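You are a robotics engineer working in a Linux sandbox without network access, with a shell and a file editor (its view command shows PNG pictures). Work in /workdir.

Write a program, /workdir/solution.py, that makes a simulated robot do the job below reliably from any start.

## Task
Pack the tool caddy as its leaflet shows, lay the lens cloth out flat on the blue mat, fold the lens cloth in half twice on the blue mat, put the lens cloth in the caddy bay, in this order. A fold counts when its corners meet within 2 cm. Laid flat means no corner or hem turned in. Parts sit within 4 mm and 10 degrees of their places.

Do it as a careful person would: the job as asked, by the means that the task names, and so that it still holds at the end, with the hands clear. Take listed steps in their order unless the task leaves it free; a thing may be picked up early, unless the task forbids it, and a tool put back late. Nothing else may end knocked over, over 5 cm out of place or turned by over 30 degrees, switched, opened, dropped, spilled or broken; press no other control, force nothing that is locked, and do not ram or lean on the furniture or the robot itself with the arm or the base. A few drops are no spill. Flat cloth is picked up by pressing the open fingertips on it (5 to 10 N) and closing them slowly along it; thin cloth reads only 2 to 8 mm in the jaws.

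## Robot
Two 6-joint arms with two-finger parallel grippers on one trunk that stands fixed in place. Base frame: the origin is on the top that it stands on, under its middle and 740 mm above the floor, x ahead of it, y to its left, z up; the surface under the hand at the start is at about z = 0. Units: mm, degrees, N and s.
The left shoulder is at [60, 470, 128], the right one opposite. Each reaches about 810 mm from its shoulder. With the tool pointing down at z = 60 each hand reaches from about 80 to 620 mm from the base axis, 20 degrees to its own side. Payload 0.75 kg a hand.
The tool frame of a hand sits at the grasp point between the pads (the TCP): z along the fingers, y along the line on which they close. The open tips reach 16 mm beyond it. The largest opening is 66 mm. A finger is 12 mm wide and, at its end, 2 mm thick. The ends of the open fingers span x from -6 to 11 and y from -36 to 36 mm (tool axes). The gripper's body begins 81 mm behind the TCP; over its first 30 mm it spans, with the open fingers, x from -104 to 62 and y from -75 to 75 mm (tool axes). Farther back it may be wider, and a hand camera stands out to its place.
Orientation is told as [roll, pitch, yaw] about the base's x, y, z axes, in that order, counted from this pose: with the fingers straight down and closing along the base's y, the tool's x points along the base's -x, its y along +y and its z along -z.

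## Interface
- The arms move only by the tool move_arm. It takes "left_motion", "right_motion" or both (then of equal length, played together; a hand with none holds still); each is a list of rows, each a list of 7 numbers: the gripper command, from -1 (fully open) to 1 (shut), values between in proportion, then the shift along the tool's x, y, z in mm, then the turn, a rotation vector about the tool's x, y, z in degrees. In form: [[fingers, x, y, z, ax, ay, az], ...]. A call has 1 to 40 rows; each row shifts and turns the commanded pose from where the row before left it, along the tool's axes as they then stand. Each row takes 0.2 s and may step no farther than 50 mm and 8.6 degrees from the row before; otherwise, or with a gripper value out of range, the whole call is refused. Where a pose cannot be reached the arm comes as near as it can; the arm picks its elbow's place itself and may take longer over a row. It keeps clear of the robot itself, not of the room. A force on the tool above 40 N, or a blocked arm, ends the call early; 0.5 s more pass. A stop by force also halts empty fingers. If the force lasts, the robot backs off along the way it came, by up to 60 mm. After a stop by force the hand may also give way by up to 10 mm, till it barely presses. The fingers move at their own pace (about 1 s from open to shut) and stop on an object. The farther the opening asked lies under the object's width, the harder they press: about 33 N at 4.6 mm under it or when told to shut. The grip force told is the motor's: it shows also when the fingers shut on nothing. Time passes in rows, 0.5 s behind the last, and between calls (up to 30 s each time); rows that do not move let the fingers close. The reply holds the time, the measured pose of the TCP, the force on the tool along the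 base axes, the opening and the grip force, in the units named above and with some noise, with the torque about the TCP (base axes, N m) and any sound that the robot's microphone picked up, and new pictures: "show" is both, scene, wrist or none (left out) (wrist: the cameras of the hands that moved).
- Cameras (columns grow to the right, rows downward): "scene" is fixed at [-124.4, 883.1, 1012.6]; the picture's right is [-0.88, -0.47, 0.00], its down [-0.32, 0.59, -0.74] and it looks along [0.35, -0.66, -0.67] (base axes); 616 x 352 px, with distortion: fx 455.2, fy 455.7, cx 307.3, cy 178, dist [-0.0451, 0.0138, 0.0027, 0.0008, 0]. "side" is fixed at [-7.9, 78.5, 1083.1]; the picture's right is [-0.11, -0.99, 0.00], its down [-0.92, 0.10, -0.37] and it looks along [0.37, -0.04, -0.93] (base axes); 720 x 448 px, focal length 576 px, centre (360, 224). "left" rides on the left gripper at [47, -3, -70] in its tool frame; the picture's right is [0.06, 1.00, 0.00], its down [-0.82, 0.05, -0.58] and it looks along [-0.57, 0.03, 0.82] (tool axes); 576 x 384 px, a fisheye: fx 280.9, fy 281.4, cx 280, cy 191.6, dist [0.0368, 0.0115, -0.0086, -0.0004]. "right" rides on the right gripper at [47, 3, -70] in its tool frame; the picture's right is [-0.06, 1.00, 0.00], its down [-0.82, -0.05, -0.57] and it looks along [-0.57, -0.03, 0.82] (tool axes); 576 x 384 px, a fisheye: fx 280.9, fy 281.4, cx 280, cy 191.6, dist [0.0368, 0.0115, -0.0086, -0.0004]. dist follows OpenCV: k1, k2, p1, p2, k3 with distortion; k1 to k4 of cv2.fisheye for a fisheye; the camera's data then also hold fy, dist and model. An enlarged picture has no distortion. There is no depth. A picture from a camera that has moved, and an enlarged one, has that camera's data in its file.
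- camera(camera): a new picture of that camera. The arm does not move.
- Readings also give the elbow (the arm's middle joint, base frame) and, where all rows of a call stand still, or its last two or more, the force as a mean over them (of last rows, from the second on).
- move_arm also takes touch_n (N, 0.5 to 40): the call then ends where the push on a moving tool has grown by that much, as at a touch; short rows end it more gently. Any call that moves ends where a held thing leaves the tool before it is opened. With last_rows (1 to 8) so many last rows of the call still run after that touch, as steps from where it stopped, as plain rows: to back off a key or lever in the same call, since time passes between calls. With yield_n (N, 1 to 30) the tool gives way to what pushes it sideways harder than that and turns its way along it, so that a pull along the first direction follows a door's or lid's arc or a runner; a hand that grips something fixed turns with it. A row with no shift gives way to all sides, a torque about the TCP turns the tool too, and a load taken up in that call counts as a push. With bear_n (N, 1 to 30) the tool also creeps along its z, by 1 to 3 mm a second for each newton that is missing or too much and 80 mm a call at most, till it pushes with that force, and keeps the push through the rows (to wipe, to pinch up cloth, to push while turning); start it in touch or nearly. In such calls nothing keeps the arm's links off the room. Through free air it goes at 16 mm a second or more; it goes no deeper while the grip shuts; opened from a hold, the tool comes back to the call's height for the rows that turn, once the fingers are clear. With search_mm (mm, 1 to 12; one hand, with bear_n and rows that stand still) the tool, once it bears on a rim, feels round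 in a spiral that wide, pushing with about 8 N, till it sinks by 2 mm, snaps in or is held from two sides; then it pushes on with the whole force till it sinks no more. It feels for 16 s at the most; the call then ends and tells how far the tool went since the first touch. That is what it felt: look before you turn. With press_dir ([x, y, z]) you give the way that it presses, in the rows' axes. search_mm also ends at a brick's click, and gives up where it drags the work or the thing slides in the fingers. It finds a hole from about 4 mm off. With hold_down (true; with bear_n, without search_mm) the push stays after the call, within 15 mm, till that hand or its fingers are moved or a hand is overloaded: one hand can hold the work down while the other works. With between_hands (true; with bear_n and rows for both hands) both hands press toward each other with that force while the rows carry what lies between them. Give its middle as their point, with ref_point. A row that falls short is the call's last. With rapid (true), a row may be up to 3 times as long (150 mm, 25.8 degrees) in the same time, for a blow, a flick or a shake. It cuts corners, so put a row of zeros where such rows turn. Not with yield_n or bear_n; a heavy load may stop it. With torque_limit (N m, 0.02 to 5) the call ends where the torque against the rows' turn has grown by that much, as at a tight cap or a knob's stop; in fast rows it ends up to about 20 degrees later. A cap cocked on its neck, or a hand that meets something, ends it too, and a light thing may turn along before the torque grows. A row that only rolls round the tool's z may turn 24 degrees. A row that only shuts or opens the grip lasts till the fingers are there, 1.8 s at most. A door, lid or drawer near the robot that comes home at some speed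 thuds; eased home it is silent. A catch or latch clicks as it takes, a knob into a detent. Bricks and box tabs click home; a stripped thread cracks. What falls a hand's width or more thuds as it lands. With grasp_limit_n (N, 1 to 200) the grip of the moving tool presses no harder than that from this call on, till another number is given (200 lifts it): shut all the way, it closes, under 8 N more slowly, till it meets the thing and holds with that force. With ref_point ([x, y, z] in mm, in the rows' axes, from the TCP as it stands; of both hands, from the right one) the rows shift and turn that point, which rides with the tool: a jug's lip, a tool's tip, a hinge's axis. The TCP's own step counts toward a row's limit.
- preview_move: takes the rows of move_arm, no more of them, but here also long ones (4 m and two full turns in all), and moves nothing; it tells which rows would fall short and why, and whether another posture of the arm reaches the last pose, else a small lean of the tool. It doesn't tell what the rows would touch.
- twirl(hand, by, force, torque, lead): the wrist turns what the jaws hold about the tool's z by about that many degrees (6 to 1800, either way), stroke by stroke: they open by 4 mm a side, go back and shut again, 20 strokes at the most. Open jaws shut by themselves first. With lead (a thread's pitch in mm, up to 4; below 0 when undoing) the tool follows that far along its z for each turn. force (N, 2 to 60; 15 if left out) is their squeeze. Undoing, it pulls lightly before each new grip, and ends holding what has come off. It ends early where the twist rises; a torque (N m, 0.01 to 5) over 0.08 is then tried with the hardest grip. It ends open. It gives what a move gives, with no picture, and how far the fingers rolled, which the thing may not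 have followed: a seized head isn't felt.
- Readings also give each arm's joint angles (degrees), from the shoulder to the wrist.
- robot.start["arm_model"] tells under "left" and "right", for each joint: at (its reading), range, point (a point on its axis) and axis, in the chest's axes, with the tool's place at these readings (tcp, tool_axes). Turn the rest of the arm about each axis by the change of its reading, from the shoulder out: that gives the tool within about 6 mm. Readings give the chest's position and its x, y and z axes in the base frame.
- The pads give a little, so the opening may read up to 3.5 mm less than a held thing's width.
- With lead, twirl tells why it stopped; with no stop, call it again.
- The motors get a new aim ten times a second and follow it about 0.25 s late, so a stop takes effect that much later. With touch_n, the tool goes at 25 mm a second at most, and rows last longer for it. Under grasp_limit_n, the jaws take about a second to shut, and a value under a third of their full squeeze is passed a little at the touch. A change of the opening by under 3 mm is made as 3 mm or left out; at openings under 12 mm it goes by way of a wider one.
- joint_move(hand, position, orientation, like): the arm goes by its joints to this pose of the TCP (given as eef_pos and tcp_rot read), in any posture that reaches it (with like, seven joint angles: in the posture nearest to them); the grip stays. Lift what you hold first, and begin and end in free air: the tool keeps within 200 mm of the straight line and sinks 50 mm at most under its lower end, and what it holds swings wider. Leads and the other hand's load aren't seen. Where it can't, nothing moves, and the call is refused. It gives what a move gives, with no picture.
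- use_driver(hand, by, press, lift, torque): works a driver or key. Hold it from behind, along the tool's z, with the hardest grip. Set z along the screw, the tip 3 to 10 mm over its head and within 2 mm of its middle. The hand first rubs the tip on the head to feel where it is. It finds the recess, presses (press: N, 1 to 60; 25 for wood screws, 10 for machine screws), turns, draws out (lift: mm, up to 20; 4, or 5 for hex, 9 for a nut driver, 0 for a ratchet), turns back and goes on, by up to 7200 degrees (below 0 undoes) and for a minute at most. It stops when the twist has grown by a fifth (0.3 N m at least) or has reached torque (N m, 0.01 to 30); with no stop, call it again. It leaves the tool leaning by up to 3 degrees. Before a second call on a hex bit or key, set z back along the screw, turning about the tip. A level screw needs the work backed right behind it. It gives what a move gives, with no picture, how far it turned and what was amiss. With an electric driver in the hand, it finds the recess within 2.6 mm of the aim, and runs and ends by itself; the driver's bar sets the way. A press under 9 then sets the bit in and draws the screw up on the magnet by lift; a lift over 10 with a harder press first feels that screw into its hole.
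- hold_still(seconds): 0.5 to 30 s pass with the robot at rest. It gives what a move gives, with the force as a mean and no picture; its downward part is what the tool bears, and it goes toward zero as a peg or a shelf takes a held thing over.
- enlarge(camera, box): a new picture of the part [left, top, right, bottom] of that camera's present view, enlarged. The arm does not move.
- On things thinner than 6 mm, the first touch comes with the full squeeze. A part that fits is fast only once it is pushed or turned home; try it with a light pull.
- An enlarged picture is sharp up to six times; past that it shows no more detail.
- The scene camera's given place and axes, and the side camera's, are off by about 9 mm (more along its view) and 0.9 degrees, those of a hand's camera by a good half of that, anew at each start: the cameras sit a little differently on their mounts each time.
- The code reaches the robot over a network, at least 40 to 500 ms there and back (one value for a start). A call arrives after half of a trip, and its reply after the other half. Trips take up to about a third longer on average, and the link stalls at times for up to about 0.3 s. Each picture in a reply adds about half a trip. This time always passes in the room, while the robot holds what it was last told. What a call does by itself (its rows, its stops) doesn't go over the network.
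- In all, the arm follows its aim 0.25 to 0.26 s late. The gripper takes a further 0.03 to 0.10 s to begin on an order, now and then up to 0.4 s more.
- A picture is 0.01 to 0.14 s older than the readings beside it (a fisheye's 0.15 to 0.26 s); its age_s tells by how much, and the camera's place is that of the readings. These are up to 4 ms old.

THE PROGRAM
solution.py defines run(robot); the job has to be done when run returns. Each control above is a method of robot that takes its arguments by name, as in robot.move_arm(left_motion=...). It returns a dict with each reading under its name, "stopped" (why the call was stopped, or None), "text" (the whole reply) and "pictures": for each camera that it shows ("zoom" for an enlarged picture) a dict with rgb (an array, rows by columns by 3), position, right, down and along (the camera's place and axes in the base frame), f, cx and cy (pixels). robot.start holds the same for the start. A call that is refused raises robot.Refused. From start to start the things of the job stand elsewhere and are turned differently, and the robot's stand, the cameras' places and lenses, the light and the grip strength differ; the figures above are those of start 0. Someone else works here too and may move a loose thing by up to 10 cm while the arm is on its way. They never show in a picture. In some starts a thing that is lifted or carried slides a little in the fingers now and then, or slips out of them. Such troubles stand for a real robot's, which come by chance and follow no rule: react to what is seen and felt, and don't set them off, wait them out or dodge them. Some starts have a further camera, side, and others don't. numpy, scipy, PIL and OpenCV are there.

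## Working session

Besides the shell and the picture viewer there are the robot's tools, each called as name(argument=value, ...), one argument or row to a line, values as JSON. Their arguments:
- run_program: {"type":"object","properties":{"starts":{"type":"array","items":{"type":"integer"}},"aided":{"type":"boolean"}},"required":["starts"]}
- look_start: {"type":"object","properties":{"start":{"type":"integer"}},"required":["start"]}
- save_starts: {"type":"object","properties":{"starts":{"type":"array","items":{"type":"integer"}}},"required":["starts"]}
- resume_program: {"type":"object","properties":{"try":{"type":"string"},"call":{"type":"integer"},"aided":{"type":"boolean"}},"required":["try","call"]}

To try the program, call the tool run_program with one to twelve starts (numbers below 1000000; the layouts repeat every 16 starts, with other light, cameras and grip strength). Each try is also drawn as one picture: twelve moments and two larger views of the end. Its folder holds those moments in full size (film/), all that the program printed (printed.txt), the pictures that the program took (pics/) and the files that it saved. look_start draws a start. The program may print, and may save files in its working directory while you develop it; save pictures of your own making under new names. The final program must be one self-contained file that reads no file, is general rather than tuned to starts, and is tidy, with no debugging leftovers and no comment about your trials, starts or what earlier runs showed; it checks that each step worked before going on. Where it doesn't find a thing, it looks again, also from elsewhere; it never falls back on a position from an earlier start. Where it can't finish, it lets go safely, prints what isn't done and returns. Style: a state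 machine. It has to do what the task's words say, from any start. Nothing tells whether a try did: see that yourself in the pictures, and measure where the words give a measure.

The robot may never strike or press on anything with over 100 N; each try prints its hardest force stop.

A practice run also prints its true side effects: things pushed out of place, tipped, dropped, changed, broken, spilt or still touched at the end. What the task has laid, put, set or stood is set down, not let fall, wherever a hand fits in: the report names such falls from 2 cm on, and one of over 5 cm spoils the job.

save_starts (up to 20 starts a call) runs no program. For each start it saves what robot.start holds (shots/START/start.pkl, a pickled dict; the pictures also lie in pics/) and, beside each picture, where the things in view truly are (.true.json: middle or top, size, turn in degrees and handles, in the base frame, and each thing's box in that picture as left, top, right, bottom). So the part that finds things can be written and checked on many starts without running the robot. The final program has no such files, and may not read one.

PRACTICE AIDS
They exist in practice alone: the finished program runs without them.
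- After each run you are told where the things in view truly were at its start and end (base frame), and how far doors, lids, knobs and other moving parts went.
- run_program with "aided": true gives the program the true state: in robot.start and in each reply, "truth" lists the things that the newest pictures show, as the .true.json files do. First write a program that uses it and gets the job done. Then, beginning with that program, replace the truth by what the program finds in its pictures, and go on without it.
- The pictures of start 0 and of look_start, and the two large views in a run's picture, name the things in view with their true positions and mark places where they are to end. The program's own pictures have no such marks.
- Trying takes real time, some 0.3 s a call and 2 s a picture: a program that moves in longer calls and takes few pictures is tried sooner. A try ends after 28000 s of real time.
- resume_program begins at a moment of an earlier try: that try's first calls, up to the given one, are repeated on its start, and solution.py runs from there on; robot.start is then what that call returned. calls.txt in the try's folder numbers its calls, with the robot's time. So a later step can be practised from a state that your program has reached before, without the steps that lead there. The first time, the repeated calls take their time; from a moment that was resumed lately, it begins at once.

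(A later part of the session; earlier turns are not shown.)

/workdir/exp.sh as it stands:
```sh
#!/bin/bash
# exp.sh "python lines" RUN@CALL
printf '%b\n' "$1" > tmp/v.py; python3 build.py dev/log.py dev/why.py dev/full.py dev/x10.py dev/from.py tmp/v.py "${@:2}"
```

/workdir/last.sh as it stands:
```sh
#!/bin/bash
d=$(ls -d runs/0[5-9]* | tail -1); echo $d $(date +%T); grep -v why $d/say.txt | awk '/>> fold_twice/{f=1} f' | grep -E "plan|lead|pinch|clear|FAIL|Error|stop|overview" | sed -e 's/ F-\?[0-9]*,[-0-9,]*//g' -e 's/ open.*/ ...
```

```bash
cd /workdir; ./last.sh; cat src/j_cloth.py
```

```text
runs/052_start46 14:35:59
[3] plan 0 [('l', -1, -16), ('r', 1, -32)]
[7] lead l 461,85,48 o33.8 r 468,30,49 o36.5 | 232,127,4 470,120,3 468,133,12 228,122,15
[13] lead l 439,85,18 o3.8 r 449,31,22 o8.8 | 232,125,4 453,112,13 445,128,38 231,118,14
[13] pinch l at 446,85,2 G25 o3.8 r at 451,28,2 G28 o8.8
[14] lead l 434,83,39 o3.8 r 441,29,39 o8.9 | 232,125,4 449,109,38 433,126,61 231,118,14
[14] lifts clear False
[18] overview area 0.497 in view 0.99 | true 232,125,4 467,108,3 464,127,16 231,118,14
[18] plan 0 [('l', -1, -28), ('r', 1, -24)]
[21] lead l 459,80,49 o33.8 r 456,27,49 o36.6 | 232,125,4 467,108,3 464,127,16 231,118,14
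[26] lead l 424,81,21 o2.8 r 434,27,22 o2.0 | 232,125,4 432,108,14 438,122,42 231,118,14
[26] pinch l at 429,81,2 G25 o2.8 r at 436,24,2 G28 o2.0
[27] lead l 431,77,42 o2.8 r 425,24,41 o2.0 | 232,125,4 440,103,38 438,117,67 232,119,16
[27] lifts clear False
[31] overview area 0.490 in view 1.00 | true 232,125,4 461,105,3 471,123,7 231,118,16
[31] plan 0 [('l', -1, -24), ('r', 1, -24)]
[34] lead l 459,75,50 o33.8 r 443,19,54 o36.7 | 232,125,4 461,105,3 471,123,7 231,118,16
[39] lead l 425,79,20 o2.9 r 425,21,20 o2.4 | 232,125,4 428,103,16 445,115,29 231,118,15
[39] pinch l at 431,80,2 G25 o2.9 r at 426,18,2 G28 o2.4
[40] lead l 430,74,41 o2.9 r 415,19,41 o2.4 | 232,125,4 435,97,37 446,111,56 232,119,16
[40] lifts clear False
[44] overview area 0.481 in view 1.00 | true 232,125,4 454,96,3 467,115,8 232,118,15
[44] plan 0 [('l', -1, -24), ('r', 1, -24)]
[47] lead l 453,75,51 o34.0 r 430,9,50 o36.7 | 232,125,4 454,96,3 467,115,8 232,118,15
[52] lead l 420,78,21 o4.3 r 416,15,21 o3.0 | 232,125,4 421,98,19 435,112,20 232,118,15
[52] pinch l at 426,78,2 G25 o4.3 r at 416,14,2 G28 o3.0
[53] lead l 424,69,42 o3.1 r 402,11,43 o3.1 | 232,124,5 426,89,39 438,106,44 234,119,16
[53] lifts clear False
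[57] overview area 0.474 in view 1.00 | true 232,124,4 446,92,3 461,110,8 233,119,15
[57] FAILED the cloth could not be folded a second time


# ---------------------------------------------------------------- the cloth

class Cloth:
    """The states that lay the cloth out on the mat, fold it twice, and put it in the bay."""

    NEAR_HEM, RIGHT_HEM, FOLDED_HEM = -144.0, -128.0, -37.0     # places on the mat
    DRAPING = ((145, 250), (195, 205), (285, 140))      # x and z of the hands, from where the cloth hangs clear of the caddy
    CATCH = 25, 26, 12
    TRAIL = 15.0
    RISE = (10, 40), (40, 80), (75, 110)
    CARRY = (-100, 112), (-64, 72)
    DRAG = 62.0             # how far the laid cloth is drawn along to smooth it
    FETCHED_HEM = -55.0     # heading of the left hem when the cloth lies between the caddy and the arm's foot
    FIRST_OVERSHOOT, SECOND_OVERSHOOT = 7.5, 8.0     # how far beyond the free hem a hem is laid: it springs back

    def __init__(self, place, packing):
        self.place, self.packing = place, packing
        self.left, self.right = place.left, place.right
        self.hands = self.outline = self.pinches = None
        self.ways = self.left_stub = None       # how the hands carry a hem, and how much of it is left of the left one
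        self.shape = self.lower = None          # the rectangle that the cloth covers, and the hem that a fold is laid on
        self.flaw = self.lacking = None         # where the laid cloth falls short of its square, and by how much
        self.tries = Counter()

    def attempt(self, what, most, complaint):
        self.tries[what] += 1
        if self.tries[what] > most:
            raise Failed(complaint)

    def on_mat(self, x, y, z=MAT_TOP):
        return apply(self.place.mat, (x, y, z))

    @property
    def ahead(self):
        """Heading of the mat's sides that run away from the robot."""
        return yaw_of(self.place.mat)

    # ------------------------------------------------------------ looking

    def trace(self, pictures, middle, reach, height, cell=1.25):
        solids = [self.packing.fixed[-1]] + self.packing.bodies() if height < BAY_FLOOR else self.packing.bodies()
        return Outline(pictures, middle, reach, height, solids, cell)

    def overview(self, middle, height, size=CLOTH, enough=0.98):
        """Looks at the cloth from above with the nearer hand, until all of its outline has been seen."""
        place = self.place
        on_mat = middle[1] > place.caddy[1, 3] + CADDY_HALF[1]
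        arm = self.left if on_mat else self.right
        place.make_room(arm, middle)
        arm.set_opening(WIDEST)
        pictures = []
        for distance, ahead in ((170 + size, -28), (130 + size, -18), (80 + size, -8), (50 + size, 6)):
            poses = [gaze(middle, distance, self.ahead + yaw, ahead, slant=30) for yaw in (0, 90, -90, 180)]
            for pose in sorted(poses, key=lambda pose: abs(arm.twist(pose) - arm.joints[5])):
                if not arm.reaches(pose) or hand_gap(pose, WIDEST, place.furniture) < 20:
                    continue
                picture = place.view(arm, pose)
                if on_mat:
                    yellow = blurred(picture.colours["yellow"], 3)
                    place.locator.mat(picture, lambda points: sample(yellow, picture.project(points)) > 0.05)
                pictures.append(picture)
                self.outline = self.trace(pictures, middle, size / 2 + 110, height)
                if self.outline.area > 4000 and (self.outline.in_view > enough or len(pictures) > 2):
                    return self.outline
        raise Failed("the cloth is not where it was put")

    # ------------------------------------------------------------ taking hold

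    def refitted(self, pinch, picture, misses):
        """The pinch as it is to be made, given a picture from above it; None if the cloth is no longer about there."""
        close = self.trace([picture], pinch.anchor, 90, self.outline.height)
        if not pinch.stack:
            inward = unit((close.middle - pinch.middle) * (1, 1, 0))
            return Pinch.on_top(close, pinch.middle + 5 * bool(misses) * inward, pinch.way, 20)
        if misses:
            return pinch.fitted(close, 4).on_mat(self.place.mat)
        if not self.outline.matches(close, pinch.anchor):
            return None
        # Cloth that stands up seems to reach too far from any one place; only what both views show is on the mat.
        return pinch.fitted(self.trace(self.outline.pictures + [picture], pinch.anchor, 90, close.height)).on_mat(self.place.mat)

    def take(self, attempts=3):
        """Makes the pinches, each a little deeper if it misses. Tells whether all hands hold the cloth."""
        hands = self.hands
        for misses in range(attempts):
            empty = {arm: pinch for arm, pinch in self.pinches.items() if arm not in hands.holding}
            if not empty:
                break
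            pictures = hands.reach({arm: pinch.station(lift=HOVER) for arm, pinch in empty.items()})
            empty = {arm: self.refitted(pinch, pictures[arm], misses) for arm, pinch in empty.items()}
            if None in empty.values():
                return False
            self.pinches.update(empty)
            hands.pinch(empty)
        return len(hands.holding) == len(self.pinches)

    def lifts_clear(self, tracks):
        """Lifts the pinched hem, and tells whether no layer has stayed behind on the mat."""
        self.hands.lead(tracks, 16, look=True)
        spots = np.vstack([np.linspace(*(pinch.shifted(inward).anchor for pinch in self.pinches.values()), 12) for inward in (0, 6)])
        return len(self.hands.holding) == 2 and all(cloth_at(self.place.look(arm), spots).sum() < 3 for arm in self.pinches)

    def put_back(self):
        """Lets the cloth go where it was taken."""
        tracks = {arm: [pinch.station(1.0, 6), pinch.station(0.0, 6), pinch.station(0.0, HOVER)]
                  for arm, pinch in self.pinches.items() if arm in self.hands.holding}
        if tracks:
            self.hands.lead(tracks, 12)
        self.hands.withdraw()

    @property
    def facing(self):
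        """The sides with which the hands' cameras face each other while they carry a hem ahead of the cloth."""
        return {self.left: 1, self.right: -1}

    @property
    def pinching(self):
        return {arm: pinch.stations for arm, pinch in self.pinches.items()}

    # ------------------------------------------------------------ laying out

    def find(self):
        """Looks over the table for the cloth."""
        place = self.place
        beside_mat = block((-200, 200), (MAT_HALF + 15, 500), (0, 12), 500).placed(place.mat)
        walls = [solid.placed(place.caddy) for solid in ROUND_BAY]
        self.hands = Hands(place, place.furniture + walls + [beside_mat], self.packing.bodies())
        self.right.set_opening(WIDEST)
        pictures = []
        for (x, y), yaw, ahead in self.packing.SURVEY[2:]:
            pictures.append(place.view(self.right, gaze((x, y, 0), 330, yaw, ahead)))
            outline = self.trace(pictures, (350, place.right_edge + 350), 420, LAYER, cell=4.0)
            if outline.area > 12000 and outline.in_view > 0.6:
                self.overview(outline.middle, LAYER, enough=0.9)
                return self.fetch
        raise Failed("the cloth was not found")

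    def fetch(self):
        """Slides the cloth by its left hem round the arm's foot, until the left hand reaches that hem's near corner."""
        self.attempt("fetch", 4, "the cloth could not be brought within reach of both hands")
        place, hands, arm = self.place, self.hands, self.right
        foot = arm.shoulder * (1, 1, 0)
        corner = self.outline.corner(-25, -1)
        spots = (np.array([length, -22, 0]) for length in range(45, 200, 5))
        spot = next(spot for spot in spots if np.linalg.norm(apply(corner.pose, spot) - foot) > 190 + 10 * self.tries["fetch"])
        gate = apply(place.caddy, (-CADDY_HALF[0], -CADDY_HALF[1], 0))
        y = self.left.shoulder[1] - 622
        goal = upright(gate[0] - max(50, (y - gate[1] + 12) / np.tan(np.radians(-self.FETCHED_HEM))), y, self.FETCHED_HEM, LAYER)
        start, entry = apply(corner.pose, spot), apply(goal, spot + (95, -12, 0))
        between = (start + entry) / 2 - foot
        route = [(start, yaw_of(corner.pose)), (apply(goal, spot), self.FETCHED_HEM)]
        if start[1] < entry[1]:
            route[1:1] = [(foot + between * max(1, 195 / np.linalg.norm(between)), (route[0][1] + self.FETCHED_HEM) / 2),
                          (entry, self.FETCHED_HEM)]
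        track = [Station(at_height(point, LAYER), way, opening=44, firm=True) for point, way in route]
        if hands.plan({arm: track}) is None:
            raise Failed("the cloth's hem is out of reach")
        hands.slide(arm, track)
        self.overview(apply(goal, (130, -30, 0)), LAYER, enough=0.95)
        return self.lift

    def draping(self, gap):
        """Tracks that hang the cloth in front of the mat by a hem held that wide, and begin to draw it onto the mat."""
        left = min(self.on_mat(0, self.RIGHT_HEM + CLOTH - self.left_stub)[1], self.right.shoulder[1] + 545 + gap)
        return {arm: [Station(np.array([x, y, z]), self.ways[arm]) for x, z in self.DRAPING]
                for arm, y in ((self.left, left), (self.right, left - gap))}

    def stretch(self):
        """Hangs the cloth in front of the mat and draws the held hem straight. Tells how far apart the hands hold it."""
        wanted = gap = min(apart(*(pinch.middle for pinch in self.pinches.values())), CLOTH - 30) - 4
        self.hands.lead(first(self.draping(gap)), 22, look=True)
        while wanted < CLOTH - 22 and wanted - gap < 4:
            wanted += 8
            self.hands.lead(first(self.draping(wanted)), shifts={arm: np.zeros(3) for arm in self.pinches})
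            gap = apart(self.left.tip, self.right.tip)
        return gap - 3

    def rising(self, hem):
        """Tracks that draw the fetched hem, which runs along that heading, clear of the caddy, lift it,
        and turn it across the robot's front."""
        self.ways = {arm: self.ahead + pinch.way - hem - 90 for arm, pinch in self.pinches.items()}
        gap = min(apart(*(pinch.middle for pinch in self.pinches.values())), CLOTH - 30) - 4
        middle = np.array([self.DRAPING[0][0] + 20, self.left.shoulder[1] - 660, self.DRAPING[0][1]])
        clear = {arm: pinch.middle + (-25, 0, 0) + 25 * (arm is self.right) * along(hem - 90) for arm, pinch in self.pinches.items()}
        return {arm: [Station(at_height(clear[arm], 20), pinch.way), Station(at_height(clear[arm] + (0, 15, 0), 80), pinch.way),
                      Station(middle + self.facing[arm] * gap / 2 * along(100), self.ways[arm] + 10, most_lean=24)]
                for arm, pinch in self.pinches.items()}

    def lift(self):
        """Takes the left hem by its near corner and as far along as the right hand can, and lifts the cloth."""
        self.attempt("lift", 9, "the cloth could not be picked up")
        hands, outline = self.hands, self.outline
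        near, far = (at_height(outline.corner(self.FETCHED_HEM + turned, side).point, LAYER / 2)
                     for turned, side in ((-85, 1), (-70, -1)))
        hem = heading(far - near)
        left = Pinch.on_top(outline, near, -163)
        if left is None or hands.plan({self.left: left.stations}, sides=self.facing) is None:
            return self.fetch
        for share, skew in itertools.product((1.0, 0.85, 0.7)[:1 + self.tries["free hem"]], (0, 20, -20)):
            self.pinches = {self.left: left, self.right: Pinch.on_top(outline, near + share * (far - near), hem - 90 + skew)}
            if self.pinches[self.right] and hands.plan(joined(self.pinching, self.rising(hem)), sides=self.facing) is not None:
                break
        else:
            self.tries["free hem"] += 1
            hands.nudge(outline.inside(far - 25 * along(hem), 30 + 10 * self.tries["free hem"]), 45 * along(hem - 100))
            return self.look_again
        if not self.take():
            self.put_back()
            return self.look_again
        self.left_stub = (self.pinches[self.left].middle - near) @ along(hem) - 25
        hands.lead(self.rising(hem), 26, look=True)
        return self.lay

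    def look_again(self):
        self.overview(self.outline.middle, LAYER, enough=0.95)
        return self.lift

    def laying(self, gap):
        """Tracks that lay the held hem down backward, short of its place; and tracks that then press on it,
        draw the gathered cloth out with the outer fingers, and pull the hem straight and along to its place."""
        down, flat = self.draping(gap), {}
        for arm, pinch in self.pinches.items():
            way, y = self.ways[arm], down[arm][0].point[1]
            end = np.array([self.on_mat(self.NEAR_HEM + CLOTH - 24, 0)[0], y, MAT_TOP + LAYER / 2]) + 16 * along(way)
            pinch = replace(pinch, anchor=end - (self.DRAG, 0, 0), way=way)
            down[arm] += [Station(at_height(pinch.anchor + (ahead, 0, 0), z), way, most_lean=24)
< truncated lines 259-269 >
...   raise Failed("the mat is out of reach")
        down, flat = self.laying(self.stretch())
        hands.lead(down, 22, look=True)
        hands.wipe(flat, 8.0)
        hands.withdraw()
        return self.inspect

    def inspect(self):
        """Checks that the cloth lies flat: it covers its whole square, right into the corners."""
        outline = self.overview(self.on_mat(self.NEAR_HEM + CLOTH / 2, self.RIGHT_HEM + CLOTH / 2), MAT_TOP + LAYER / 2)
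        self.shape = square, half = outline.rectangle((CLOTH / 2 + 1, CLOTH / 2 + 1))
        rim = apply(square, level(np.vstack([rectangle(half, 4.0)[0], grid((-1, 1), (-1, 1)) * half]), 0))
        self.flaw = rim[outline.depth(rim).argmin()]
        self.lacking = -float(outline.depth(self.flaw))
        lenience = self.tries["turn over"] + self.tries["smooth"] / 2
        if self.lacking < 11 + lenience and outline.area > (0.995 - 0.005 * lenience) * CLOTH ** 2:
            return self.fold_once
        return self.smooth if self.lacking < 25 and self.tries["smooth"] < 3 else self.turn_over

    def smooth(self):
        """Draws the hem out where it falls short of the square, or strokes a turned corner open."""
        self.tries["smooth"] += 1
        outline, square = self.outline, self.shape[0]
        edge = outline.points[np.linalg.norm(outline.points - self.flaw, axis=1).argmin()]
        x, y = np.sign(apply(inverse(square), self.flaw)[:2])
        corner = outline.corner(yaw_of(square) + 90 * (1 + x), x * y, edge)
        blunt = corner is not None and corner.missing > 6 and apart(corner.point, self.flaw) < 25
        if blunt and self.tries["smooth"] % 2:
            self.hands.smooth(Stroke(at_height(corner.point, MAT_TOP), heading(corner.point - edge), 1))
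        else:
            self.hands.nudge(outline.inside(edge, 9), (self.flaw - edge) * (1 + 2 / self.lacking))
        return self.inspect

    def draw_left(self, ahead):
        """Draws the cloth away from the caddy by its left hem, that far from the near corner."""
        self.attempt("draw left", 5, "the cloth's hem is out of reach")
        place = self.on_mat(self.NEAR_HEM + ahead, self.RIGHT_HEM + CLOTH + 8 * self.tries["draw left"])
        corner = self.outline.corner(self.ahead, -1)
        start = self.outline.inside(corner.inward(ahead, 0), 14)
        self.hands.nudge(start, (place - corner.inward(ahead, 0)) * (1, 1, 0))
        return self.inspect

    def turn_over(self):
        """Takes the near hem, which trailed and so lies clean, and lays the cloth out again on its other face."""
        hands, outline = self.hands, self.outline
        corners = {self.left: outline.corner(self.ahead, -1), self.right: outline.corner(self.ahead, 1)}
        if outline.in_view < 0.93 and self.tries["draw left"] < 2:
            return self.draw_left(0)
        way = heading(corners[self.left].point - corners[self.right].point) - 90
        self.pinches = {arm: Pinch.at_edge(at_height(corner.point, MAT_TOP), way, 28, 12 * corner.side, 1.5)
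                        for arm, corner in corners.items()}
        self.ways, self.left_stub = dict.fromkeys(corners, self.ahead), 12
        rising = {arm: [Station(at_height(pinch.anchor - 10 * along(way), 70), way)] for arm, pinch in self.pinches.items()}
        hem = self.place.mat @ upright(self.NEAR_HEM + CLOTH + 10, self.RIGHT_HEM + CLOTH - 12)
        over = self.landing(self.pinches, hem, {self.left: 0, self.right: 24 - CLOTH}, 1)[0]
        if hands.plan(joined(self.pinching, rising, self.draping(CLOTH - 28), over)) is None:
            return self.draw_left(0)
        self.attempt("turn over", 5, "the cloth could not be laid out flat")
        self.tries["smooth"] = 0
        if not self.take():
            self.put_back()
            return self.draw_left(0)
        hands.lead(rising, 16)
        gap = self.stretch()
        places = {self.left: 0, self.right: -gap}
        hands.lead(joined(self.draping(gap), first(self.landing(self.pinches, hem, places, 1)[0], 2)), 22)
        self.lay_on(hem, places, 1)
        return self.inspect

    # ------------------------------------------------------------ folding

    def landing(self, pinches, hem, places, layers):
        """Tracks that lay the pinched hem down and let it go, and strokes that smooth it where it was held.

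        It is to lie along the y axis of a pose, with the hands at their places on that axis. A fold comes in low,
        so that its last stretch draws it taut.
        """
        way, low, roll = yaw_of(hem), 7 + 2 * layers, 3 * layers
        carry = ((-100, 78), (-70, 50), (-34, low + 7)) if layers > 1 else ((-90, 85), (-58, 64), (-20, low + 19))
        if layers > 2:
            carry = self.CARRY + carry[2:]
        rolls = -self.TRAIL * np.array([1, 1, 0.3]) if layers > 2 else [roll] * 3
        steps = [(ahead, z, slant, 0) for (ahead, z), slant in zip(carry, rolls)]
        steps += [(0, low, roll, 0), (11, low, 20, 22), (16, low + 5, 20, 28), (16, HOVER, 10, 28)]
        tracks = {arm: [Station(at_height(apply(hem, (ahead - pinch.held, places[arm], 0)), z), way, *fingers, most_lean=28)
                        for ahead, z, *fingers in steps] for arm, pinch in pinches.items()}
        return tracks, {arm: Stroke(at_height(apply(hem, (0, places[arm], 0)), MAT_TOP), way, layers) for arm in pinches}

    def lay_on(self, hem, places, layers, creased=None):
        """Lays down the hem that the hands carry, and smooths its ends, but for a creased one."""
        hands = self.hands
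        tracks, strokes = self.landing(self.pinches, hem, places, layers)
        hands.lead({arm: track[2:4] for arm, track in tracks.items()}, 14, look=True)
        hands.lead({arm: track[4:] for arm, track in tracks.items()}, 8, look=True)
        hands.withdraw()
        for arm, stroke in strokes.items():
            if arm is not creased:
                hands.smooth(stroke)
        hands.withdraw()

    @staticmethod
    def mirrored(pinches, hem):
        """The places on the free hem that lie straight across from the pinches; any others would skew the fold."""
        return {arm: apply(inverse(hem), pinch.anchor)[1] for arm, pinch in pinches.items()}

    def fold_once(self):
        """Takes the right hem by its corners, draws the cloth toward the caddy, and folds it over to the left."""
        self.attempt("fold once", 4, "the cloth could not be folded")
        hands, outline = self.hands, self.outline
        way = yaw_of(self.shape[0]) + 90
        fitted = outline.hem(self.shape[0] @ upright(0, CLOTH / 2, 90))
        hem = upright(*fitted[:2, 3], way)
        goal = self.place.mat @ upright(self.NEAR_HEM + CLOTH / 2, self.FOLDED_HEM, 90)
        choices = []
        for arms in itertools.permutations((self.left, self.right)):
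            pinches = {arm: Pinch.at_edge(at_height(outline.corner(way, side).point, MAT_TOP), way, 28, 12 * side, 1.5)
                       for arm, side in zip(arms, (-1, 1))}
            pull = {arm: [Station(at_height(pinch.anchor - 10 * along(way), 55), way),
                          Station(at_height(apply(goal @ upright(22, 0) @ inverse(hem), pinch.anchor), 90), yaw_of(goal))]
                    for arm, pinch in pinches.items()}
            over = self.landing(pinches, goal @ upright(24, 0), self.mirrored(pinches, hem), 2)[0]
            choices.append((joined({arm: pinch.stations for arm, pinch in pinches.items()}, pull, over), pinches, pull))
        number = hands.plan(*(choice[0] for choice in choices))
        if number is None:
            return self.draw_left(CLOTH / 2)
        _, self.pinches, pull = choices[number]
        if not self.take():
            self.put_back()
            return self.inspect
        places = self.mirrored(self.pinches, hem)
        hands.lead(joined(pull, first(self.landing(self.pinches, goal, places, 2)[0], 2)), 16, look=True)
        seen = self.trace([self.place.look(arm) for arm in self.pinches], goal[:3, 3], 190, outline.height)
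        self.lower = seen.hem(goal @ upright(11, 0)) @ inverse(fitted) @ hem
        # The less the cloth has followed, the less of it is held in the fingers.
        lag = apply(inverse(goal), self.lower[:3, 3])[0]
        self.lay_on(self.lower @ upright(self.FIRST_OVERSHOOT + lag / 2, 0), places, 2)
        return self.check_first_fold

    def worst_miss(self, length):
        """A spot near that end of the folded hem which misses the lower hem most, and by how much it does.

        A layer that overshoots shows in the outline; one that falls short leaves the lower layer too long.
        """
        outline, ahead, ends = self.outline, self.lower[:3, 0], []
        for side in (-1, 1):
            corner, outward = apply(self.lower, (0, side * length / 2, 0)), side * self.lower[:3, 1]
            inside = corner - 24 * ahead - 18 * outward
            hem, crease = outline.edge(inside, ahead), outline.edge(inside, -ahead)
            beyond = (hem - corner) @ ahead
            if beyond < 5:
                beyond = min(0.0, CLOTH - 2 - 2 * apart(hem, crease))
            ends.append((inside, beyond * ahead + max(0.0, (outline.edge(inside, outward) - corner) @ outward - 2) * outward))
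        return max(ends, key=lambda end: np.linalg.norm(end[1]))

    def check_first_fold(self):
        """Checks that the corners meet, and draws the upper layer along where they do not."""
        outline = self.overview(self.on_mat(self.NEAR_HEM + CLOTH / 2, self.FOLDED_HEM - CLOTH / 4), MAT_TOP + LAYER)
        self.shape = outline.rectangle((CLOTH / 2, CLOTH / 4), give=10)
        spot, miss = self.worst_miss(CLOTH)
        if np.linalg.norm(miss) < (14 if self.tries["even out"] < 3 else 26):
            return self.fold_twice
        self.attempt("even out", 5, "the corners of the cloth's first fold do not meet")
        self.hands.nudge(outline.inside(at_height(spot + miss, outline.height), 14), -miss)
        return self.check_first_fold

    def fold_twice(self):
        """Takes both layers at the far end and folds them over to the near end, crease on crease."""
        self.attempt("fold twice", 4, "the cloth could not be folded a second time")
        hands, outline = self.hands, self.outline
        strip = self.shape[0]
        way = heading(np.subtract(*(outline.edge(apply(strip, (x, 0, 0)), -strip[:3, 1]) for x in (-90, 90))))
        hem = upright(*outline.edge(strip[:3, 3], along(way))[:2], way)
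        corners = {arm: at_height(outline.corner(way, side).point, MAT_TOP) for arm, side in self.facing.items()}
        narrower = (outline.corner(way + 180, -1).point - corners[self.left]) @ along(way - 90)
        goal = hem @ upright(self.SECOND_OVERSHOOT, -np.clip(narrower + 4, 0, 12))
        depth, aside, draw = self.CATCH
        for (aside, inset), stack in itertools.product(((aside, 14), (aside, 9), (aside - 6, 9), (20, 14), (20, 10), (18, 22)), (1.5, 0.3)):
            self.pinches = {self.left: Pinch.at_edge(corners[self.left], way, depth, aside, 2.4, draw),
                            self.right: Pinch.at_edge(corners[self.right], way, 28, -inset, stack)}
            rising = {arm: [Station(at_height(pinch.anchor + ahead * along(way), z), way, -self.TRAIL * z / 110)
                            for ahead, z in self.RISE]
                      for arm, pinch in self.pinches.items()}
            over = self.landing(self.pinches, goal, self.mirrored(self.pinches, hem), 4)[0]
            if hands.plan(joined(self.pinching, rising, over)) is not None:
                break
        else:
            raise Failed("the folded cloth's far end is out of reach")
        if not self.take() or not self.lifts_clear(first(rising)):
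            self.put_back()
            return self.check_first_fold
        hands.lead(joined({arm: track[1:] for arm, track in rising.items()}, first(over, 2)), 16)
        self.lower = hem
        self.lay_on(goal, self.mirrored(self.pinches, hem), 4, creased=self.right)
        return self.check_second_fold

    def see_packet(self, middle):
        self.shape = self.overview(middle, MAT_TOP + 2 * LAYER, CLOTH / 2).rectangle((CLOTH / 4, CLOTH / 4), give=10)

    def check_second_fold(self):
        self.see_packet(apply(self.lower, (-CLOTH / 4, 0, 0)))
        if np.linalg.norm(self.worst_miss(CLOTH / 2)[1]) > 40:
            raise Failed("the corners of the cloth's second fold do not meet")
        return self.stow

    # ------------------------------------------------------------ putting away

    def stow(self):
        """Takes the packet by its last fold, which holds all layers, and draws it over the caddy's wall into the bay."""
        self.attempt("stow", 5, "the cloth could not be put in the bay")
        place, hands, arm = self.place, self.hands, self.right
        packet, _ = self.shape
        way = yaw_of(packet) + 180
        spine = self.outline.edge(packet[:3, 3], packet[:3, 0])
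        pinch = Pinch.at_edge(at_height(spine, MAT_TOP), way, 12 + 4 * self.tries["stow"], 0, 2.5, 7)
        self.pinches = {arm: pinch}
        wall = apply(place.caddy, (BAY_MIDDLE[0], CADDY_HALF[1], 0))
        end = apply(place.caddy, (BAY_MIDDLE[0], -48, 0))
        route = ((pinch.anchor + (65, -8, 0), 5, 22), (wall + (-12, 69, 0), 18, 30), (wall + (26, 24, 0), 34, 46),
                 (wall + (28, -26, 0), 56, 52), (wall + (15, -86, 0), 79, 46), (end + (8, 35, 0), 87, 34), (end, 92, 18))
        drag = {arm: [Station(at_height(point, z), way - turned, 18, most_lean=max(0, 45 - turned / 2))
                      for point, turned, z in route]}
        letting_go = {arm: [replace(drag[arm][-1], opening=26), replace(drag[arm][-1], point=at_height(end, 70), opening=26)]}
        if hands.plan(joined(self.pinching, {arm: drag[arm][:-2]})) is None:
            raise Failed("the folded cloth is out of reach")
        place.park(self.left)
        if self.take(1):
            hands.lead(drag, 15, look=True)
        if arm.tip[1] > wall[1] - 40:
            middle = arm.tip + 40 * along(way)
            self.put_back()
            self.see_packet(middle)
            return self.stow
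        hands.lead(letting_go, 15)
        hands.withdraw()
        return self.check_bay

    def check_bay(self):
        """Checks that none of the cloth hangs over the bay's walls, and takes the hands away."""
        bay = self.place.caddy @ upright(*BAY_MIDDLE)
        points = apply(inverse(bay), self.overview(bay[:3, 3], BAY_FLOOR + 3 * LAYER, CLOTH / 2).points)[:, :2]
        over = np.sign(points) * np.maximum(np.abs(points) - BAY_HALF - 8, 0)
        if over.any():
            self.attempt("draw in", 3, "the cloth hangs out of its bay")
            shift = -(over.max(0) + over.min(0))
            self.hands.nudge(at_height(self.outline.middle, BAY_FLOOR + LAYER), self.place.caddy[:3, :2] @ (shift + 10 * np.sign(shift)))
            return self.check_bay
        for arm in (self.left, self.right):
            self.place.park(arm)
        return None
```

```bash
cd /workdir; python3 res.py 048; sed -n 255,272p src/j_cloth.py; cat dry2.sh
```

```text
01 0.98 n13,57 | F1 0,4,8 3,4,10 | F2 z3 11,5,10 2,19,6 -10,13,20 (22/24) | end z11 10,-2,16 8,14,11 -9,9,25 (21/23)
02 0.97 n12,13 | F1 4,2,0 3,3,3 | F2 z3 1,0,4 10,4,3 -7,2,9 (17/18) | end z10 4,-6,11 15,-4,8 -3,-4,15 (18/19)
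03 0.98 F1 -5,-2,4 -2,4,10 | X | F1 3,-4,3 -9,19,17 | F2 z6 2,-4,6 4,0,10 8,-16,18 (17/21) | end z10 2,-7,11 9,-2,17 7,-8,24 (10/17)
16 0.98 F1 1,-9,10 -1,4,9 | F2 z5 1,-7,5 18,-9,4 -5,-1,22 (24/30) | end z9 -1,-11,10 13,-23,10 -20,1,22 (40/42)
92 0.99 F1 1,-3,9 2,4,7 | F2 z6 3,0,7 8,1,15 -1,-8,17 (12/13) | end z12 4,-4,12 11,-6,20 3,-11,22 (12/15)
93 0.97 F1 -1,-5,1 -1,4,9 | X | F1 4,-9,0 -1,18,17 | X | F1 8,-10,0 -2,19,22 | F2 z6 -4,-9,4 -18,-2,10 -2,-25,26 (28/32) | end z9 -4,-10,9 55,4,17 49,-12,18 (60/61)
94 None [100] FAILED the right battery could not be packed | [105] FAILED the cloth's hem is out of reach
95 0.99 F1 4,11,15 3,-3,3 | F2 z3 -7,19,6 21,15,3 13,22,14 (28/28) | end z8 -5,18,9 29,14,16 17,28,10 (34/34)
96 0.95 n2,157 | n-57,125 | n-53,104 | n-2,36 | F1 -8,10,2 -7,10,8 | F2 z3 16,6,3 -7,14,9 -10,2,21 (26/31) | end z8 18,-2,11 -1,9,14 -15,5,26 (33/36)
97 0.97 F1 -9,0,11 -10,-4,3 | F2 z2 7,-1,3 32,3,1 12,17,14 (32/32) | end z8 13,-6,8 43,-1,9 25,12,21 (43/43)
98 0.98 n18,28 | F1 14,1,12 8,2,4 | F2 z3 -7,1,6 3,6,13 -13,5,20 (16/21) | end z8 -3,-5,12 8,-4,20 -12,3,24 (21/21)
99 0.99 F1 4,4,-1 6,1,8 | F2 z3 -1,3,3 8,11,9 -11,5,11 (19/20) | end z8 1,0,9 12,5,17 -4,6,15 (16/16)
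            return self.fold_once
        return self.smooth if self.lacking < 25 and self.tries["smooth"] < 3 else self.turn_over

    def smooth(self):
        """Draws the hem out where it falls short of the square, or strokes a turned corner open."""
        self.tries["smooth"] += 1
        outline, square = self.outline, self.shape[0]
        edge = outline.points[np.linalg.norm(outline.points - self.flaw, axis=1).argmin()]
        x, y = np.sign(apply(inverse(square), self.flaw)[:2])
        corner = outline.corner(yaw_of(square) + 90 * (1 + x), x * y, edge)
        blunt = corner is not None and corner.missing > 6 and apart(corner.point, self.flaw) < 25
        if blunt and self.tries["smooth"] % 2:
            self.hands.smooth(Stroke(at_height(corner.point, MAT_TOP), heading(corner.point - edge), 1))
        else:
            self.hands.nudge(outline.inside(edge, 9), (self.flaw - edge) * (1 + 2 / self.lacking))
        return self.inspect

    def draw_left(self, ahead):
#!/bin/bash
printf '%b\n' "$1" > tmp/v.py; python3 build.py dev/log.py dev/why.py dev/full.py dev/x10.py tmp/v.py; python3 - <<'F' 2>&1 | grep -v '^{}' | tail -5
import sys; sys.argv=['x']
exec(open('dryc.py').read().split("for s in map")[0])
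S.FROM='inspect'
for s in (1,0,7):
    S.LOG['f']=open(f'tmp/dry{s}.txt','w'); S.run(Fake(s))
F
for s in 1 0 7; do awk '/>> fold_once/{f=1} f' tmp/dry$s.txt | grep -E "plan 0 .*'r'.*'l'|plan [01] .*'l'.*'r'|fitted .* aside -?[1-9]" | sed -e 's/.*plan . //' -e 's/.*aside//' | tr '\n' ' '; echo; done
```

```bash
cd /workdir; cat src/i_hands.py
```

```text
# ---------------------------------------------------------------- handling the cloth

HOVER = 45.0


def along(angle):
    """Level unit vector of a heading."""
    return about_z(angle)[:, 0]


def at_height(point, height):
    return np.array([point[0], point[1], height], float)


@dataclass
class Station:
    """A place for the middle of the fingertips, and the height of their lowest corner."""

    point: np.ndarray
    way: float                  # heading of the line on which the fingers close
    roll: float = 0.0           # of the fingers toward that heading
    opening: float = 0.0
    firm: bool = False          # the hand may not tilt any further to get there
    most_lean: float = 90.0
    lean_cost: float = 1.0

    def raised(self, height):
        return replace(self, point=self.point + height * UP)


def joined(*parts):
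    """Tracks made of the given pieces, one after the other."""
    return {arm: [station for part in parts for station in part[arm]] for arm in parts[0]}


def first(tracks, count=1):
    return {arm: track[:count] for arm, track in tracks.items()}


def ending_together(tracks):
    """Tracks of which the shorter waits at its first station."""
    count = max(map(len, tracks.values()))
    return {arm: (track[:1] * count + track)[-count:] for arm, track in tracks.items()}


@dataclass
class Hold:
    """How a hand holds the cloth: to which side of the closing line its camera looks, and its lean that way."""

    arm: Arm
    side: int
    lean: float

    def pose(self, station):
        yaw = station.way + 90 * self.side
        outward = unit(((station.point - self.arm.shoulder) @ about_z(yaw))[:2])
        lean = np.clip(self.lean, -station.most_lean, station.most_lean)
        for extra in range(0, 1 if station.firm else 41, 2):
            pose = fingers_at(station.point, yaw, lean + 0.6 * extra * outward[0],
                              extra * outward[1] - self.side * station.roll, station.opening)
            if self.arm.at_ease(pose):
                break
        return pose


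@dataclass
class Pinch:
    """The inner finger presses on the cloth and stays; the outer one sweeps the cloth up against it."""

    anchor: np.ndarray          # under the inner finger, at the height of the outer one
    way: float                  # heading from the outer finger to the inner one
    width: float
    depth: float                # of the anchor from the cloth's edge
    aside: float = 0.0          # how far to the left of a corner it lies, if it is near one
    stack: float = 0.0          # how much higher the inner finger lies
    draw: float = 0.0           # how far the inner finger first draws the upper layer back from the edge

    @classmethod
    def at_edge(cls, point, way, depth, aside, stack, draw=0.0):
        """The pinch that begins with the outer finger beside the cloth, so that it gathers all layers."""
        return cls(point + about_z(way) @ (depth, aside, 0), way, depth + 9 + 3 * (not aside and not draw), depth, aside, stack, draw)

    @classmethod
    def on_top(cls, outline, near, way, reach=60):
        """The pinch nearest to a point at which both fingertips come down on the cloth; None if there is none."""
        middles, half = near + level(grid(span(reach, 2), span(reach, 2)), 0), 16 * along(way)
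        middles = middles[np.minimum(outline.depth(middles - half), outline.depth(middles + half)) > 9]
        if not len(middles):
            return None
        return cls(middles[np.linalg.norm(middles - near, axis=1).argmin()] + half, way, 32.0, 41.0)

    @property
    def middle(self):
        return self.anchor - along(self.way) * self.width / 2

    @property
    def held(self):
        """How much cloth lies between the fingertips and the hem."""
        return self.depth + 0.7 * self.draw

    def margins(self, outline):
        """The depth and the place aside that this pinch has on an outline."""
        inward, left = along(self.way), along(self.way + 90)
        depth = (self.anchor - outline.edge(self.anchor, -inward)) @ inward
        if not self.aside:
            return np.array([depth, 0.0])
        middle = self.anchor - inward * min(self.width, depth) / 2 * (not self.draw)
        return np.array([depth, (middle - outline.edge(middle, -np.sign(self.aside) * left)) @ left])

    def fitted(self, outline, deeper=0.0):
        """The same pinch, set at its depth and its place aside on an outline."""
        pinch = replace(self, anchor=self.anchor + np.sign(self.aside) * 8 * along(self.way + 90),
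                        width=self.width + deeper, depth=self.depth + deeper)
        for _ in range(3):
            shift = (pinch.depth, pinch.aside) - pinch.margins(outline)
            pinch = replace(pinch, anchor=pinch.anchor + about_z(self.way)[:, :2] @ shift)
        return pinch if np.linalg.norm(pinch.anchor - self.anchor) < 20 else self

    def station(self, share=0.0, lift=0.0):
        """The fingers when they have closed by a share of the way."""
        width = self.width * (1 - share)
        slope = self.stack / max(width, 12.0)
        middle = self.anchor - along(self.way) * width / 2 * np.sqrt(1 - slope ** 2)
        return Station(middle + lift * UP, self.way, np.degrees(np.arcsin(slope)), width, firm=lift < HOVER,
                       lean_cost=8 if self.draw else 1)

    def shifted(self, inward):
        return replace(self, anchor=self.anchor + inward * along(self.way))

    def on_mat(self, mat):
        """The pinch, shortened so that the outer finger does not begin beside the mat and catch on its edge."""
        outer = apply(inverse(mat), self.anchor - self.width * along(self.way))
        beyond = max(0.0, np.abs(outer[:2]).max() + 4 - MAT_HALF) * bool(self.stack)
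        deeper = max(0.0, beyond - 8)
        return replace(self.shifted(deeper), width=self.width - beyond + deeper, depth=self.depth + deeper)

    def opened(self, by):
        """The pinch when the inner finger has drawn the upper layer that far back."""
        return replace(self.shifted(by), width=self.width + by)

    @property
    def drawing(self):
        """The stations from the first touch until the upper layer is drawn back."""
        return [replace(self.opened(min(by, self.draw)), stack=1.0).station() for by in np.arange(0, self.draw + 8, 4.0) if self.draw]

    @property
    def sweeping(self):
        """The stations from there until the fingers are shut.

        Where the outer finger bears the whole push, the hand trails, and its command leads by as much.
        """
        leading = self.opened(self.draw).shifted(6.0 * bool(self.draw))
        return [leading.station(share) for share in [*np.linspace(0, 1, int(leading.width / 4.5) + 1), 1, 1]]

    @property
    def lifted(self):
        """The shut fingers just off the table."""
        return self.shifted(self.draw if self.stack else -self.width / 2).station(1.0, 16)

    @property
    def stations(self):
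        return [self.station(), self.opened(self.draw).station(1.0), self.station(lift=HOVER)]


@dataclass
class Stroke:
    """One fingertip holds the upper layer down; the other slides away from it and smooths that layer."""

    end: np.ndarray             # where the cloth's edge is to lie, at the height of what it lies on
    way: float
    layers: int

    def station(self, width, lift=0.0):
        slope = 0.3 * LAYER * self.layers / max(width, 20.0)
        middle = self.end + along(self.way) * (10 - WIDEST + width / 2) + (0.55 * LAYER * self.layers + lift) * UP
        return Station(middle, self.way, np.degrees(np.arcsin(slope)), width, firm=True)

    @property
    def stations(self):
        return [self.station(12, HOVER), self.station(12), self.station(WIDEST), self.station(WIDEST, HOVER)]



def arm_gap(first, second):
    """Least distance between two arms, each given as (arm, tool pose, opening)."""
    forearms = []
    for arm, pose, _ in (first, second):
        joints = arm.calibration.joints(arm.side, pose)
        way = (about_z(joints[0]) @ about_y(joints[1] + joints[2]))[:, 2]
        forearms.append(pose[:3, 3] - HAND_LENGTH * pose[:3, 2] - np.linspace(0, FOREARM, 11)[:, None] * way)
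    solids = [hand_solids(pose, opening) for _, pose, opening in (first, second)]
    return min(clearance(hand_points(*first[1:]), solids[1]), clearance(forearms[0], solids[1]) - 32,
               clearance(forearms[1], solids[0]) - 32,
               np.linalg.norm(forearms[0][:, None] - forearms[1], axis=2).min() - 64)


class Hands:
    """Plans and plays what one hand, or both together, do with the cloth.

    A track is a list of stations; the tracks of both hands are equally long.
    """

    def __init__(self, place, large, small):
        self.place, self.large, self.small = place, large, small
        self.holds = {}

    def _options(self, arm, track, sides):
        """The holds with which an arm reaches all of a track, with their cost and poses."""
        for side, lean in itertools.product(sides, span(40, 4)):
            hold, poses = Hold(arm, side, lean), []
            for station in track:
                poses.append(hold.pose(station))
                if not arm.at_ease(poses[-1]):
                    break
            else:
                twists = [arm.twist(pose) for pose in poses]
                if np.abs(twists).max() < 163 and np.abs(np.diff(twists)).max() < 100:
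                    tilt = max(180 - tilt_of(pose) for pose in poses)
                    yield track[0].lean_cost * lean ** 2 + tilt ** 2 / 2 + abs(twists[0]), hold, poses

    def _room(self, arm, track, poses):
        return min(min(hand_gap(pose, station.opening, self.large, self.small) + 6, arm.foot_gap(pose, station.opening),
                       apply(pose, HAND_POINTS)[:, 2].min() - 4) for station, pose in zip(track, poses))

    def plan(self, *choices, sides=None):
        """Chooses the easiest holds for any of some sets of tracks, and tells for which; None if there are none."""
        plans = [(sum(option[0] for option in options), number, options) for number, tracks in enumerate(choices)
                 for options in itertools.product(*(self._options(arm, track, (sides[arm],) if sides else (1, -1))
                                                    for arm, track in tracks.items()))]
        plans.sort(key=lambda plan: plan[0])
        room = {}
        for margin in (18, 12, 7):
            for _, number, options in plans:
                tracks = choices[number]
                for _, hold, poses in options:
                    if id(hold) not in room:
                        room[id(hold)] = self._room(hold.arm, tracks[hold.arm], poses)
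                if min(room[id(hold)] for _, hold, _ in options) < margin:
                    continue
                moments = zip(*([(hold.arm, pose, station.opening) for station, pose in zip(tracks[hold.arm], poses)]
                                for _, hold, poses in options))
                if len(options) == 1 or all(arm_gap(*moment) > margin for moment in moments):
                    self.holds = {hold.arm: hold for _, hold, _ in options}
                    return number
        return None

    def lead(self, tracks, pace=18.0, shifts=None, **options):
        """Leads the hands along their tracks; where they press on something, shifted, and one row to a station."""
        paths = {arm: [arm.pose] for arm in tracks}
        grips = {arm: [arm.grip] for arm in tracks}
        for stations in zip(*tracks.values()):
            goals = {arm: (moved(self.holds[arm].pose(station), shifts[arm] if shifts else 0),
                           1 - 2 * station.opening / WIDEST) for arm, station in zip(tracks, stations)}
            count = 1 if shifts else max(max(len(arm.line(paths[arm][-1], pose, pace)), int(abs(grip - grips[arm][-1]) / 0.4))
                                         for arm, (pose, grip) in goals.items())
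            for arm, (pose, grip) in goals.items():
                paths[arm] += arm.line(paths[arm][-1], pose, pace, count=count)
                grips[arm] += np.linspace(grips[arm][-1], grip, count + 1)[1:].tolist()
        return self.place.follow({arm: path[1:] for arm, path in paths.items()}, free=not shifts,
                                 grips={arm: values[1:] for arm, values in grips.items()}, **options)

    def reach(self, stations):
        """Brings the hands to stations above the cloth, and gives the picture of each."""
        for arm, station in stations.items():
            pose = self.holds[arm].pose(station)
            arm.set_opening(station.opening)
            if np.linalg.norm(step_between(arm.pose, pose)) > 100:
                back = unit((arm.shoulder - station.point) * (1, 1, 0)) * 50 * (len(stations) > 1)
                self.place.travel(arm, arm.eased(moved(pose, back + 50 * UP)))
        self.lead({arm: [station] for arm, station in stations.items()}, 25, look=True)
        return {arm: self.place.look(arm) for arm in stations}

    def choose(self, track):
        """The nearest hand that can follow a track alone, with the other one out of its way; None if neither can."""
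        place = self.place
        for arm in sorted((place.left, place.right), key=lambda arm: np.linalg.norm(arm.tip - track[0].point)):
            if self.plan({arm: track}) is not None:
                place.make_room(arm, track[0].point)
                return arm
        return None

    def slide(self, arm, track):
        """Presses the fingertips on the cloth, and draws it along with them."""
        self.reach({arm: track[0].raised(HOVER)})
        self.lead({arm: [track[0].raised(2)]}, 10)
        path = arm.through([self.holds[arm].pose(station) for station in track[1:]], 10)
        self.place.follow({arm: [arm.pose] * 6 + path}, free=False, look=True, bear_n=4, press_dir=(-arm.pose[2, :3]).tolist())
        arm.lose_aim()
        self.place.move(arm, raised(arm.pose, HOVER), pace=10, free=False)

    def nudge(self, start, shift):
        """Draws a point of the upper layer along with shut fingers."""
        for firm, shoulder in itertools.product((True, False), (self.place.left.shoulder, self.place.right.shoulder)):
            track = [Station(point, heading(start - shoulder) + 90, firm=firm) for point in (start, start + shift)]
            arm = self.choose(track)
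            if arm:
                return self.slide(arm, track)

    def press(self, tracks, force):
        """Presses the fingertips on the cloth. Gives the shift with which each hand's command keeps that up."""
        self.lead({arm: [station.raised(6)] for arm, (station,) in tracks.items()}, 10)
        self.lead(tracks, shifts={arm: -(1 + 3 / arm.stiffness) * UP for arm in tracks})
        shifts = {arm: (arm.pose - self.holds[arm].pose(station))[:3, 3]
                  - np.clip(4.0, force / arm.stiffness, 12 / arm.stiffness) * UP for arm, (station,) in tracks.items()}
        self.lead(tracks, shifts=shifts)
        return shifts

    def pinch(self, pinches):
        """Gathers the cloth between the fingers and lifts it a little."""
        tracks = {arm: pinch.drawing + pinch.sweeping for arm, pinch in pinches.items()}
        shifts = self.press(first(tracks), 9.0)
        if any(pinch.stack for pinch in pinches.values()):
            self.lead(ending_together(tracks), shifts=shifts)
            # A layer that slides under the inner finger wedges the jaws: that finger has to bear more of the push.
            again = {arm: pinch.sweeping[::-1] + replace(pinch, stack=pinch.stack - 0.7).sweeping
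                     for arm, pinch in pinches.items() if arm.opening > 7.3}
            if again:
                self.lead(ending_together(again), shifts=shifts)
        else:
            self.place.grip(list(pinches), 0, rows=7)
        self.lead({arm: [pinch.lifted] for arm, pinch in pinches.items()}, 8, look=True)

    def wipe(self, tracks, force):
        """Presses the fingertips on the cloth, leads them along their tracks there, and lifts them."""
        self.lead(tracks, shifts=self.press(first(tracks), force))
        self.lead({arm: [track[-1].raised(HOVER)] for arm, track in tracks.items()}, 9, look=True)

    def smooth(self, stroke):
        """Plays a stroke, if a hand can get there."""
        arm = self.choose(stroke.stations)
        if arm:
            self.reach({arm: stroke.station(12).raised(HOVER)})
            self.wipe({arm: [stroke.station(width) for width in np.linspace(12, WIDEST, 13)]}, 6.0)

    @property
    def holding(self):
        """The hands that have cloth between their shut fingers."""
        return [arm for arm in self.holds if arm.grip > 0.9 and 0.9 < arm.opening < 12]

    def withdraw(self):
        """Lifts the hands and takes them apart."""
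        paths = {}
        for arm in self.holds:
            up = arm.eased(raised(arm.pose, max(10.0, 120 - arm.pose[2, 3])))
            back = arm.eased(moved(up, unit((arm.shoulder - up[:3, 3]) * (1, 1, 0)) * 50 + 20 * UP))
            paths[arm] = arm.line(arm.pose, up, 0, count=4) + arm.line(up, back, 0, count=2)
        self.place.follow(paths)
```

```bash
cd /workdir; sed -i 's/RISE = (10, 40), (40, 80), (75, 110)/RISE = (22, 40), (46, 80), (78, 110)/' src/j_cloth.py; ./dry2.sh "Cloth.CATCH=(25,50,6)"; ./exp.sh "Cloth.CATCH=(25,50,6)\nSTOP=('check_second_fold',)" 037_start46@299
```

```text
[('l', -1, 0), ('r', -1, 4)]  -12  12 [('l', -1, -24), ('r', 1, -24)]  50  -14 
 -12  12 [('l', -1, -28), ('r', -1, 32)]  50  -14 
 -12  12 [('l', -1, -24), ('r', 1, -24)]  50  -14 
```

resume_program(
  try="037_start46",
  call=299,
  aided=true,
)

```text
start 46: the program ran to its end; ended at 1048 s after 27 calls; force stops 0; side effects: none; picture: runs/053_start46/film.png
truly, at the start (base frame, mm): solder pump middle [496.0, -362.0, 11.0], turned -86.0 degrees; tip pack middle [363.0, -299.0, 17.0], turned 78.0 degrees; pocket multimeter middle [131.0, -189.0, 15.0], turned -59.0 degrees; meter battery middle [634.0, -433.0, 24.0], turned -83.0 degrees; meter battery middle [579.0, -488.0, 24.0], turned -126.0 degrees; flux bottle middle [416.0, -305.0, 39.0], turned 49.0 degrees; solder spool middle [164.0, -296.0, 15.0], turned -92.0 degrees; tip cleaner middle [393.0, -405.0, 14.0], turned -141.0 degrees; wire spool middle [554.0, -356.0, 17.0], turned -2.0 degrees; wire spool middle [642.0, -568.0, 17.0], turned 12.0 degrees; lens cloth middle [301.0, -527.0, 11.0], its own corners [[187.0, -462.0, 1.0], [182.0, -575.0, 1.0], [423.0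, -572.0, 1.0], [420.0, -494.0, 1.0]], 42% lying open; blue mat top [370.0, 140.0, 2.0], turned -90.0 degrees; caddy bay top [482.0, -140.0, 7.0], turned -90.0 degrees; brown mailer right back ear middle [402.0, 501.0, 2.0], turned to 0.0 degrees (shut 90.0, open 0.0); brown mailer right wall top middle [320.0, 460.0, 2.0], turned to 0.0 degrees (shut 90.0, open 0.0); brown mailer right outer wall middle [320.0, 492.0, 2.0], turned to -0.0 degrees (shut 90.0, open 0.0)
truly, at the end (base frame, mm): solder pump middle [239.0, -118.0, 23.0], turned -90.0 degrees; tip pack middle [239.0, -218.0, 29.0], turned 90.0 degrees; pocket multimeter middle [295.0, -88.0, 27.0], turned -90.0 degrees; meter battery middle [293.0, -182.0, 36.0], turned 90.0 degrees; meter battery middle [294.0, -151.0, 36.0], turned -90.0 degrees; flux bottle middle [295.0, -218.0, 51.0], turned 78.0 degrees; solder spool middle [362.0, -66.0, 27.0], turned -103.0 degrees; tip cleaner middle [362.0, -120.0, 26.0], turned -112.0 degrees; wire spool middle [362.0, -169.0, 29.0], turned 67.0 degrees; wire spool middle [363.0, -216.0, 29.0], turned 78.0 degrees; lens cloth middle [273.0, 68.0, 8.0], its own corners [[227.0, 124.0, 4.0], [217.0, 118.0, 17.0], [205.0, 125.0, 1.0], [219.0, 126.0, 4.0]], 27% lying open; blue mat top [370.0, 140.0, 2.0], turned -90.0 degrees; caddy bay top [482.0, -140.0, 7.0], turned -90.0 degrees; tool caddy middle [392.0, -140.0, 14.0], turned -90.0 degrees; relay box middle [270.0, 345.0, 11.0], turned -90.0 degrees; diode box middle [380.0, 345.0, 11.0], turned -86.0 degrees
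truly, parts that move: brown mailer right back ear turns from 90 (shut) to 0 (open) degrees: 0 at the start, 0 to 0 on the way, 0 at the end; brown mailer right wall top turns from 90 (shut) to 0 (open) degrees: 0 at the start, 0 to 0 on the way, 0 at the end; brown mailer right outer wall turns from 90 (shut) to 0 (open) degrees: -0 at the start, -0 to -0 on the way, -0 at the end
{} 1047
```

```bash
cd /workdir; ./last.sh
```

```text
runs/053_start46 14:41:40
[3] plan 0 [('l', -1, -16), ('r', 1, -28)]
[7] lead l 462,85,46 o33.8 r 469,29,48 o36.5 | 232,127,4 470,120,3 468,133,12 228,122,15
[12] lead l 439,81,18 o2.8 r 449,30,18 o1.8 | 232,123,4 448,110,32 446,107,51 233,119,15
[12] pinch l at 446,84,2 G25 o2.8 r at 452,26,2 G28 o1.8
[13] lead l 422,81,41 o2.8 r 427,30,41 o1.8 | 232,123,4 427,109,57 419,106,75 233,119,15
[13] lifts clear True
[15] lead l 253,78,19 o2.8 r 252,25,19 o1.8 | 231,123,5 261,106,31 261,105,51 226,120,16
[16] lead l 238,80,49 o28.4 r 237,21,49 o27.5 | 232,123,4 222,115,19 208,124,1 224,125,4
[17] plan 0 [('l', 1, 0)]
[20] lead l 273,80,53 o12.4 | 232,123,4 222,115,19 208,124,1 224,125,4
[25] lead l 247,79,52 o66.0 | 232,123,4 222,117,17 210,124,1 224,125,4
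[27] overview area 0.280 in view 1.00 | true 232,123,4 222,117,17 210,124,1 224,125,4
```

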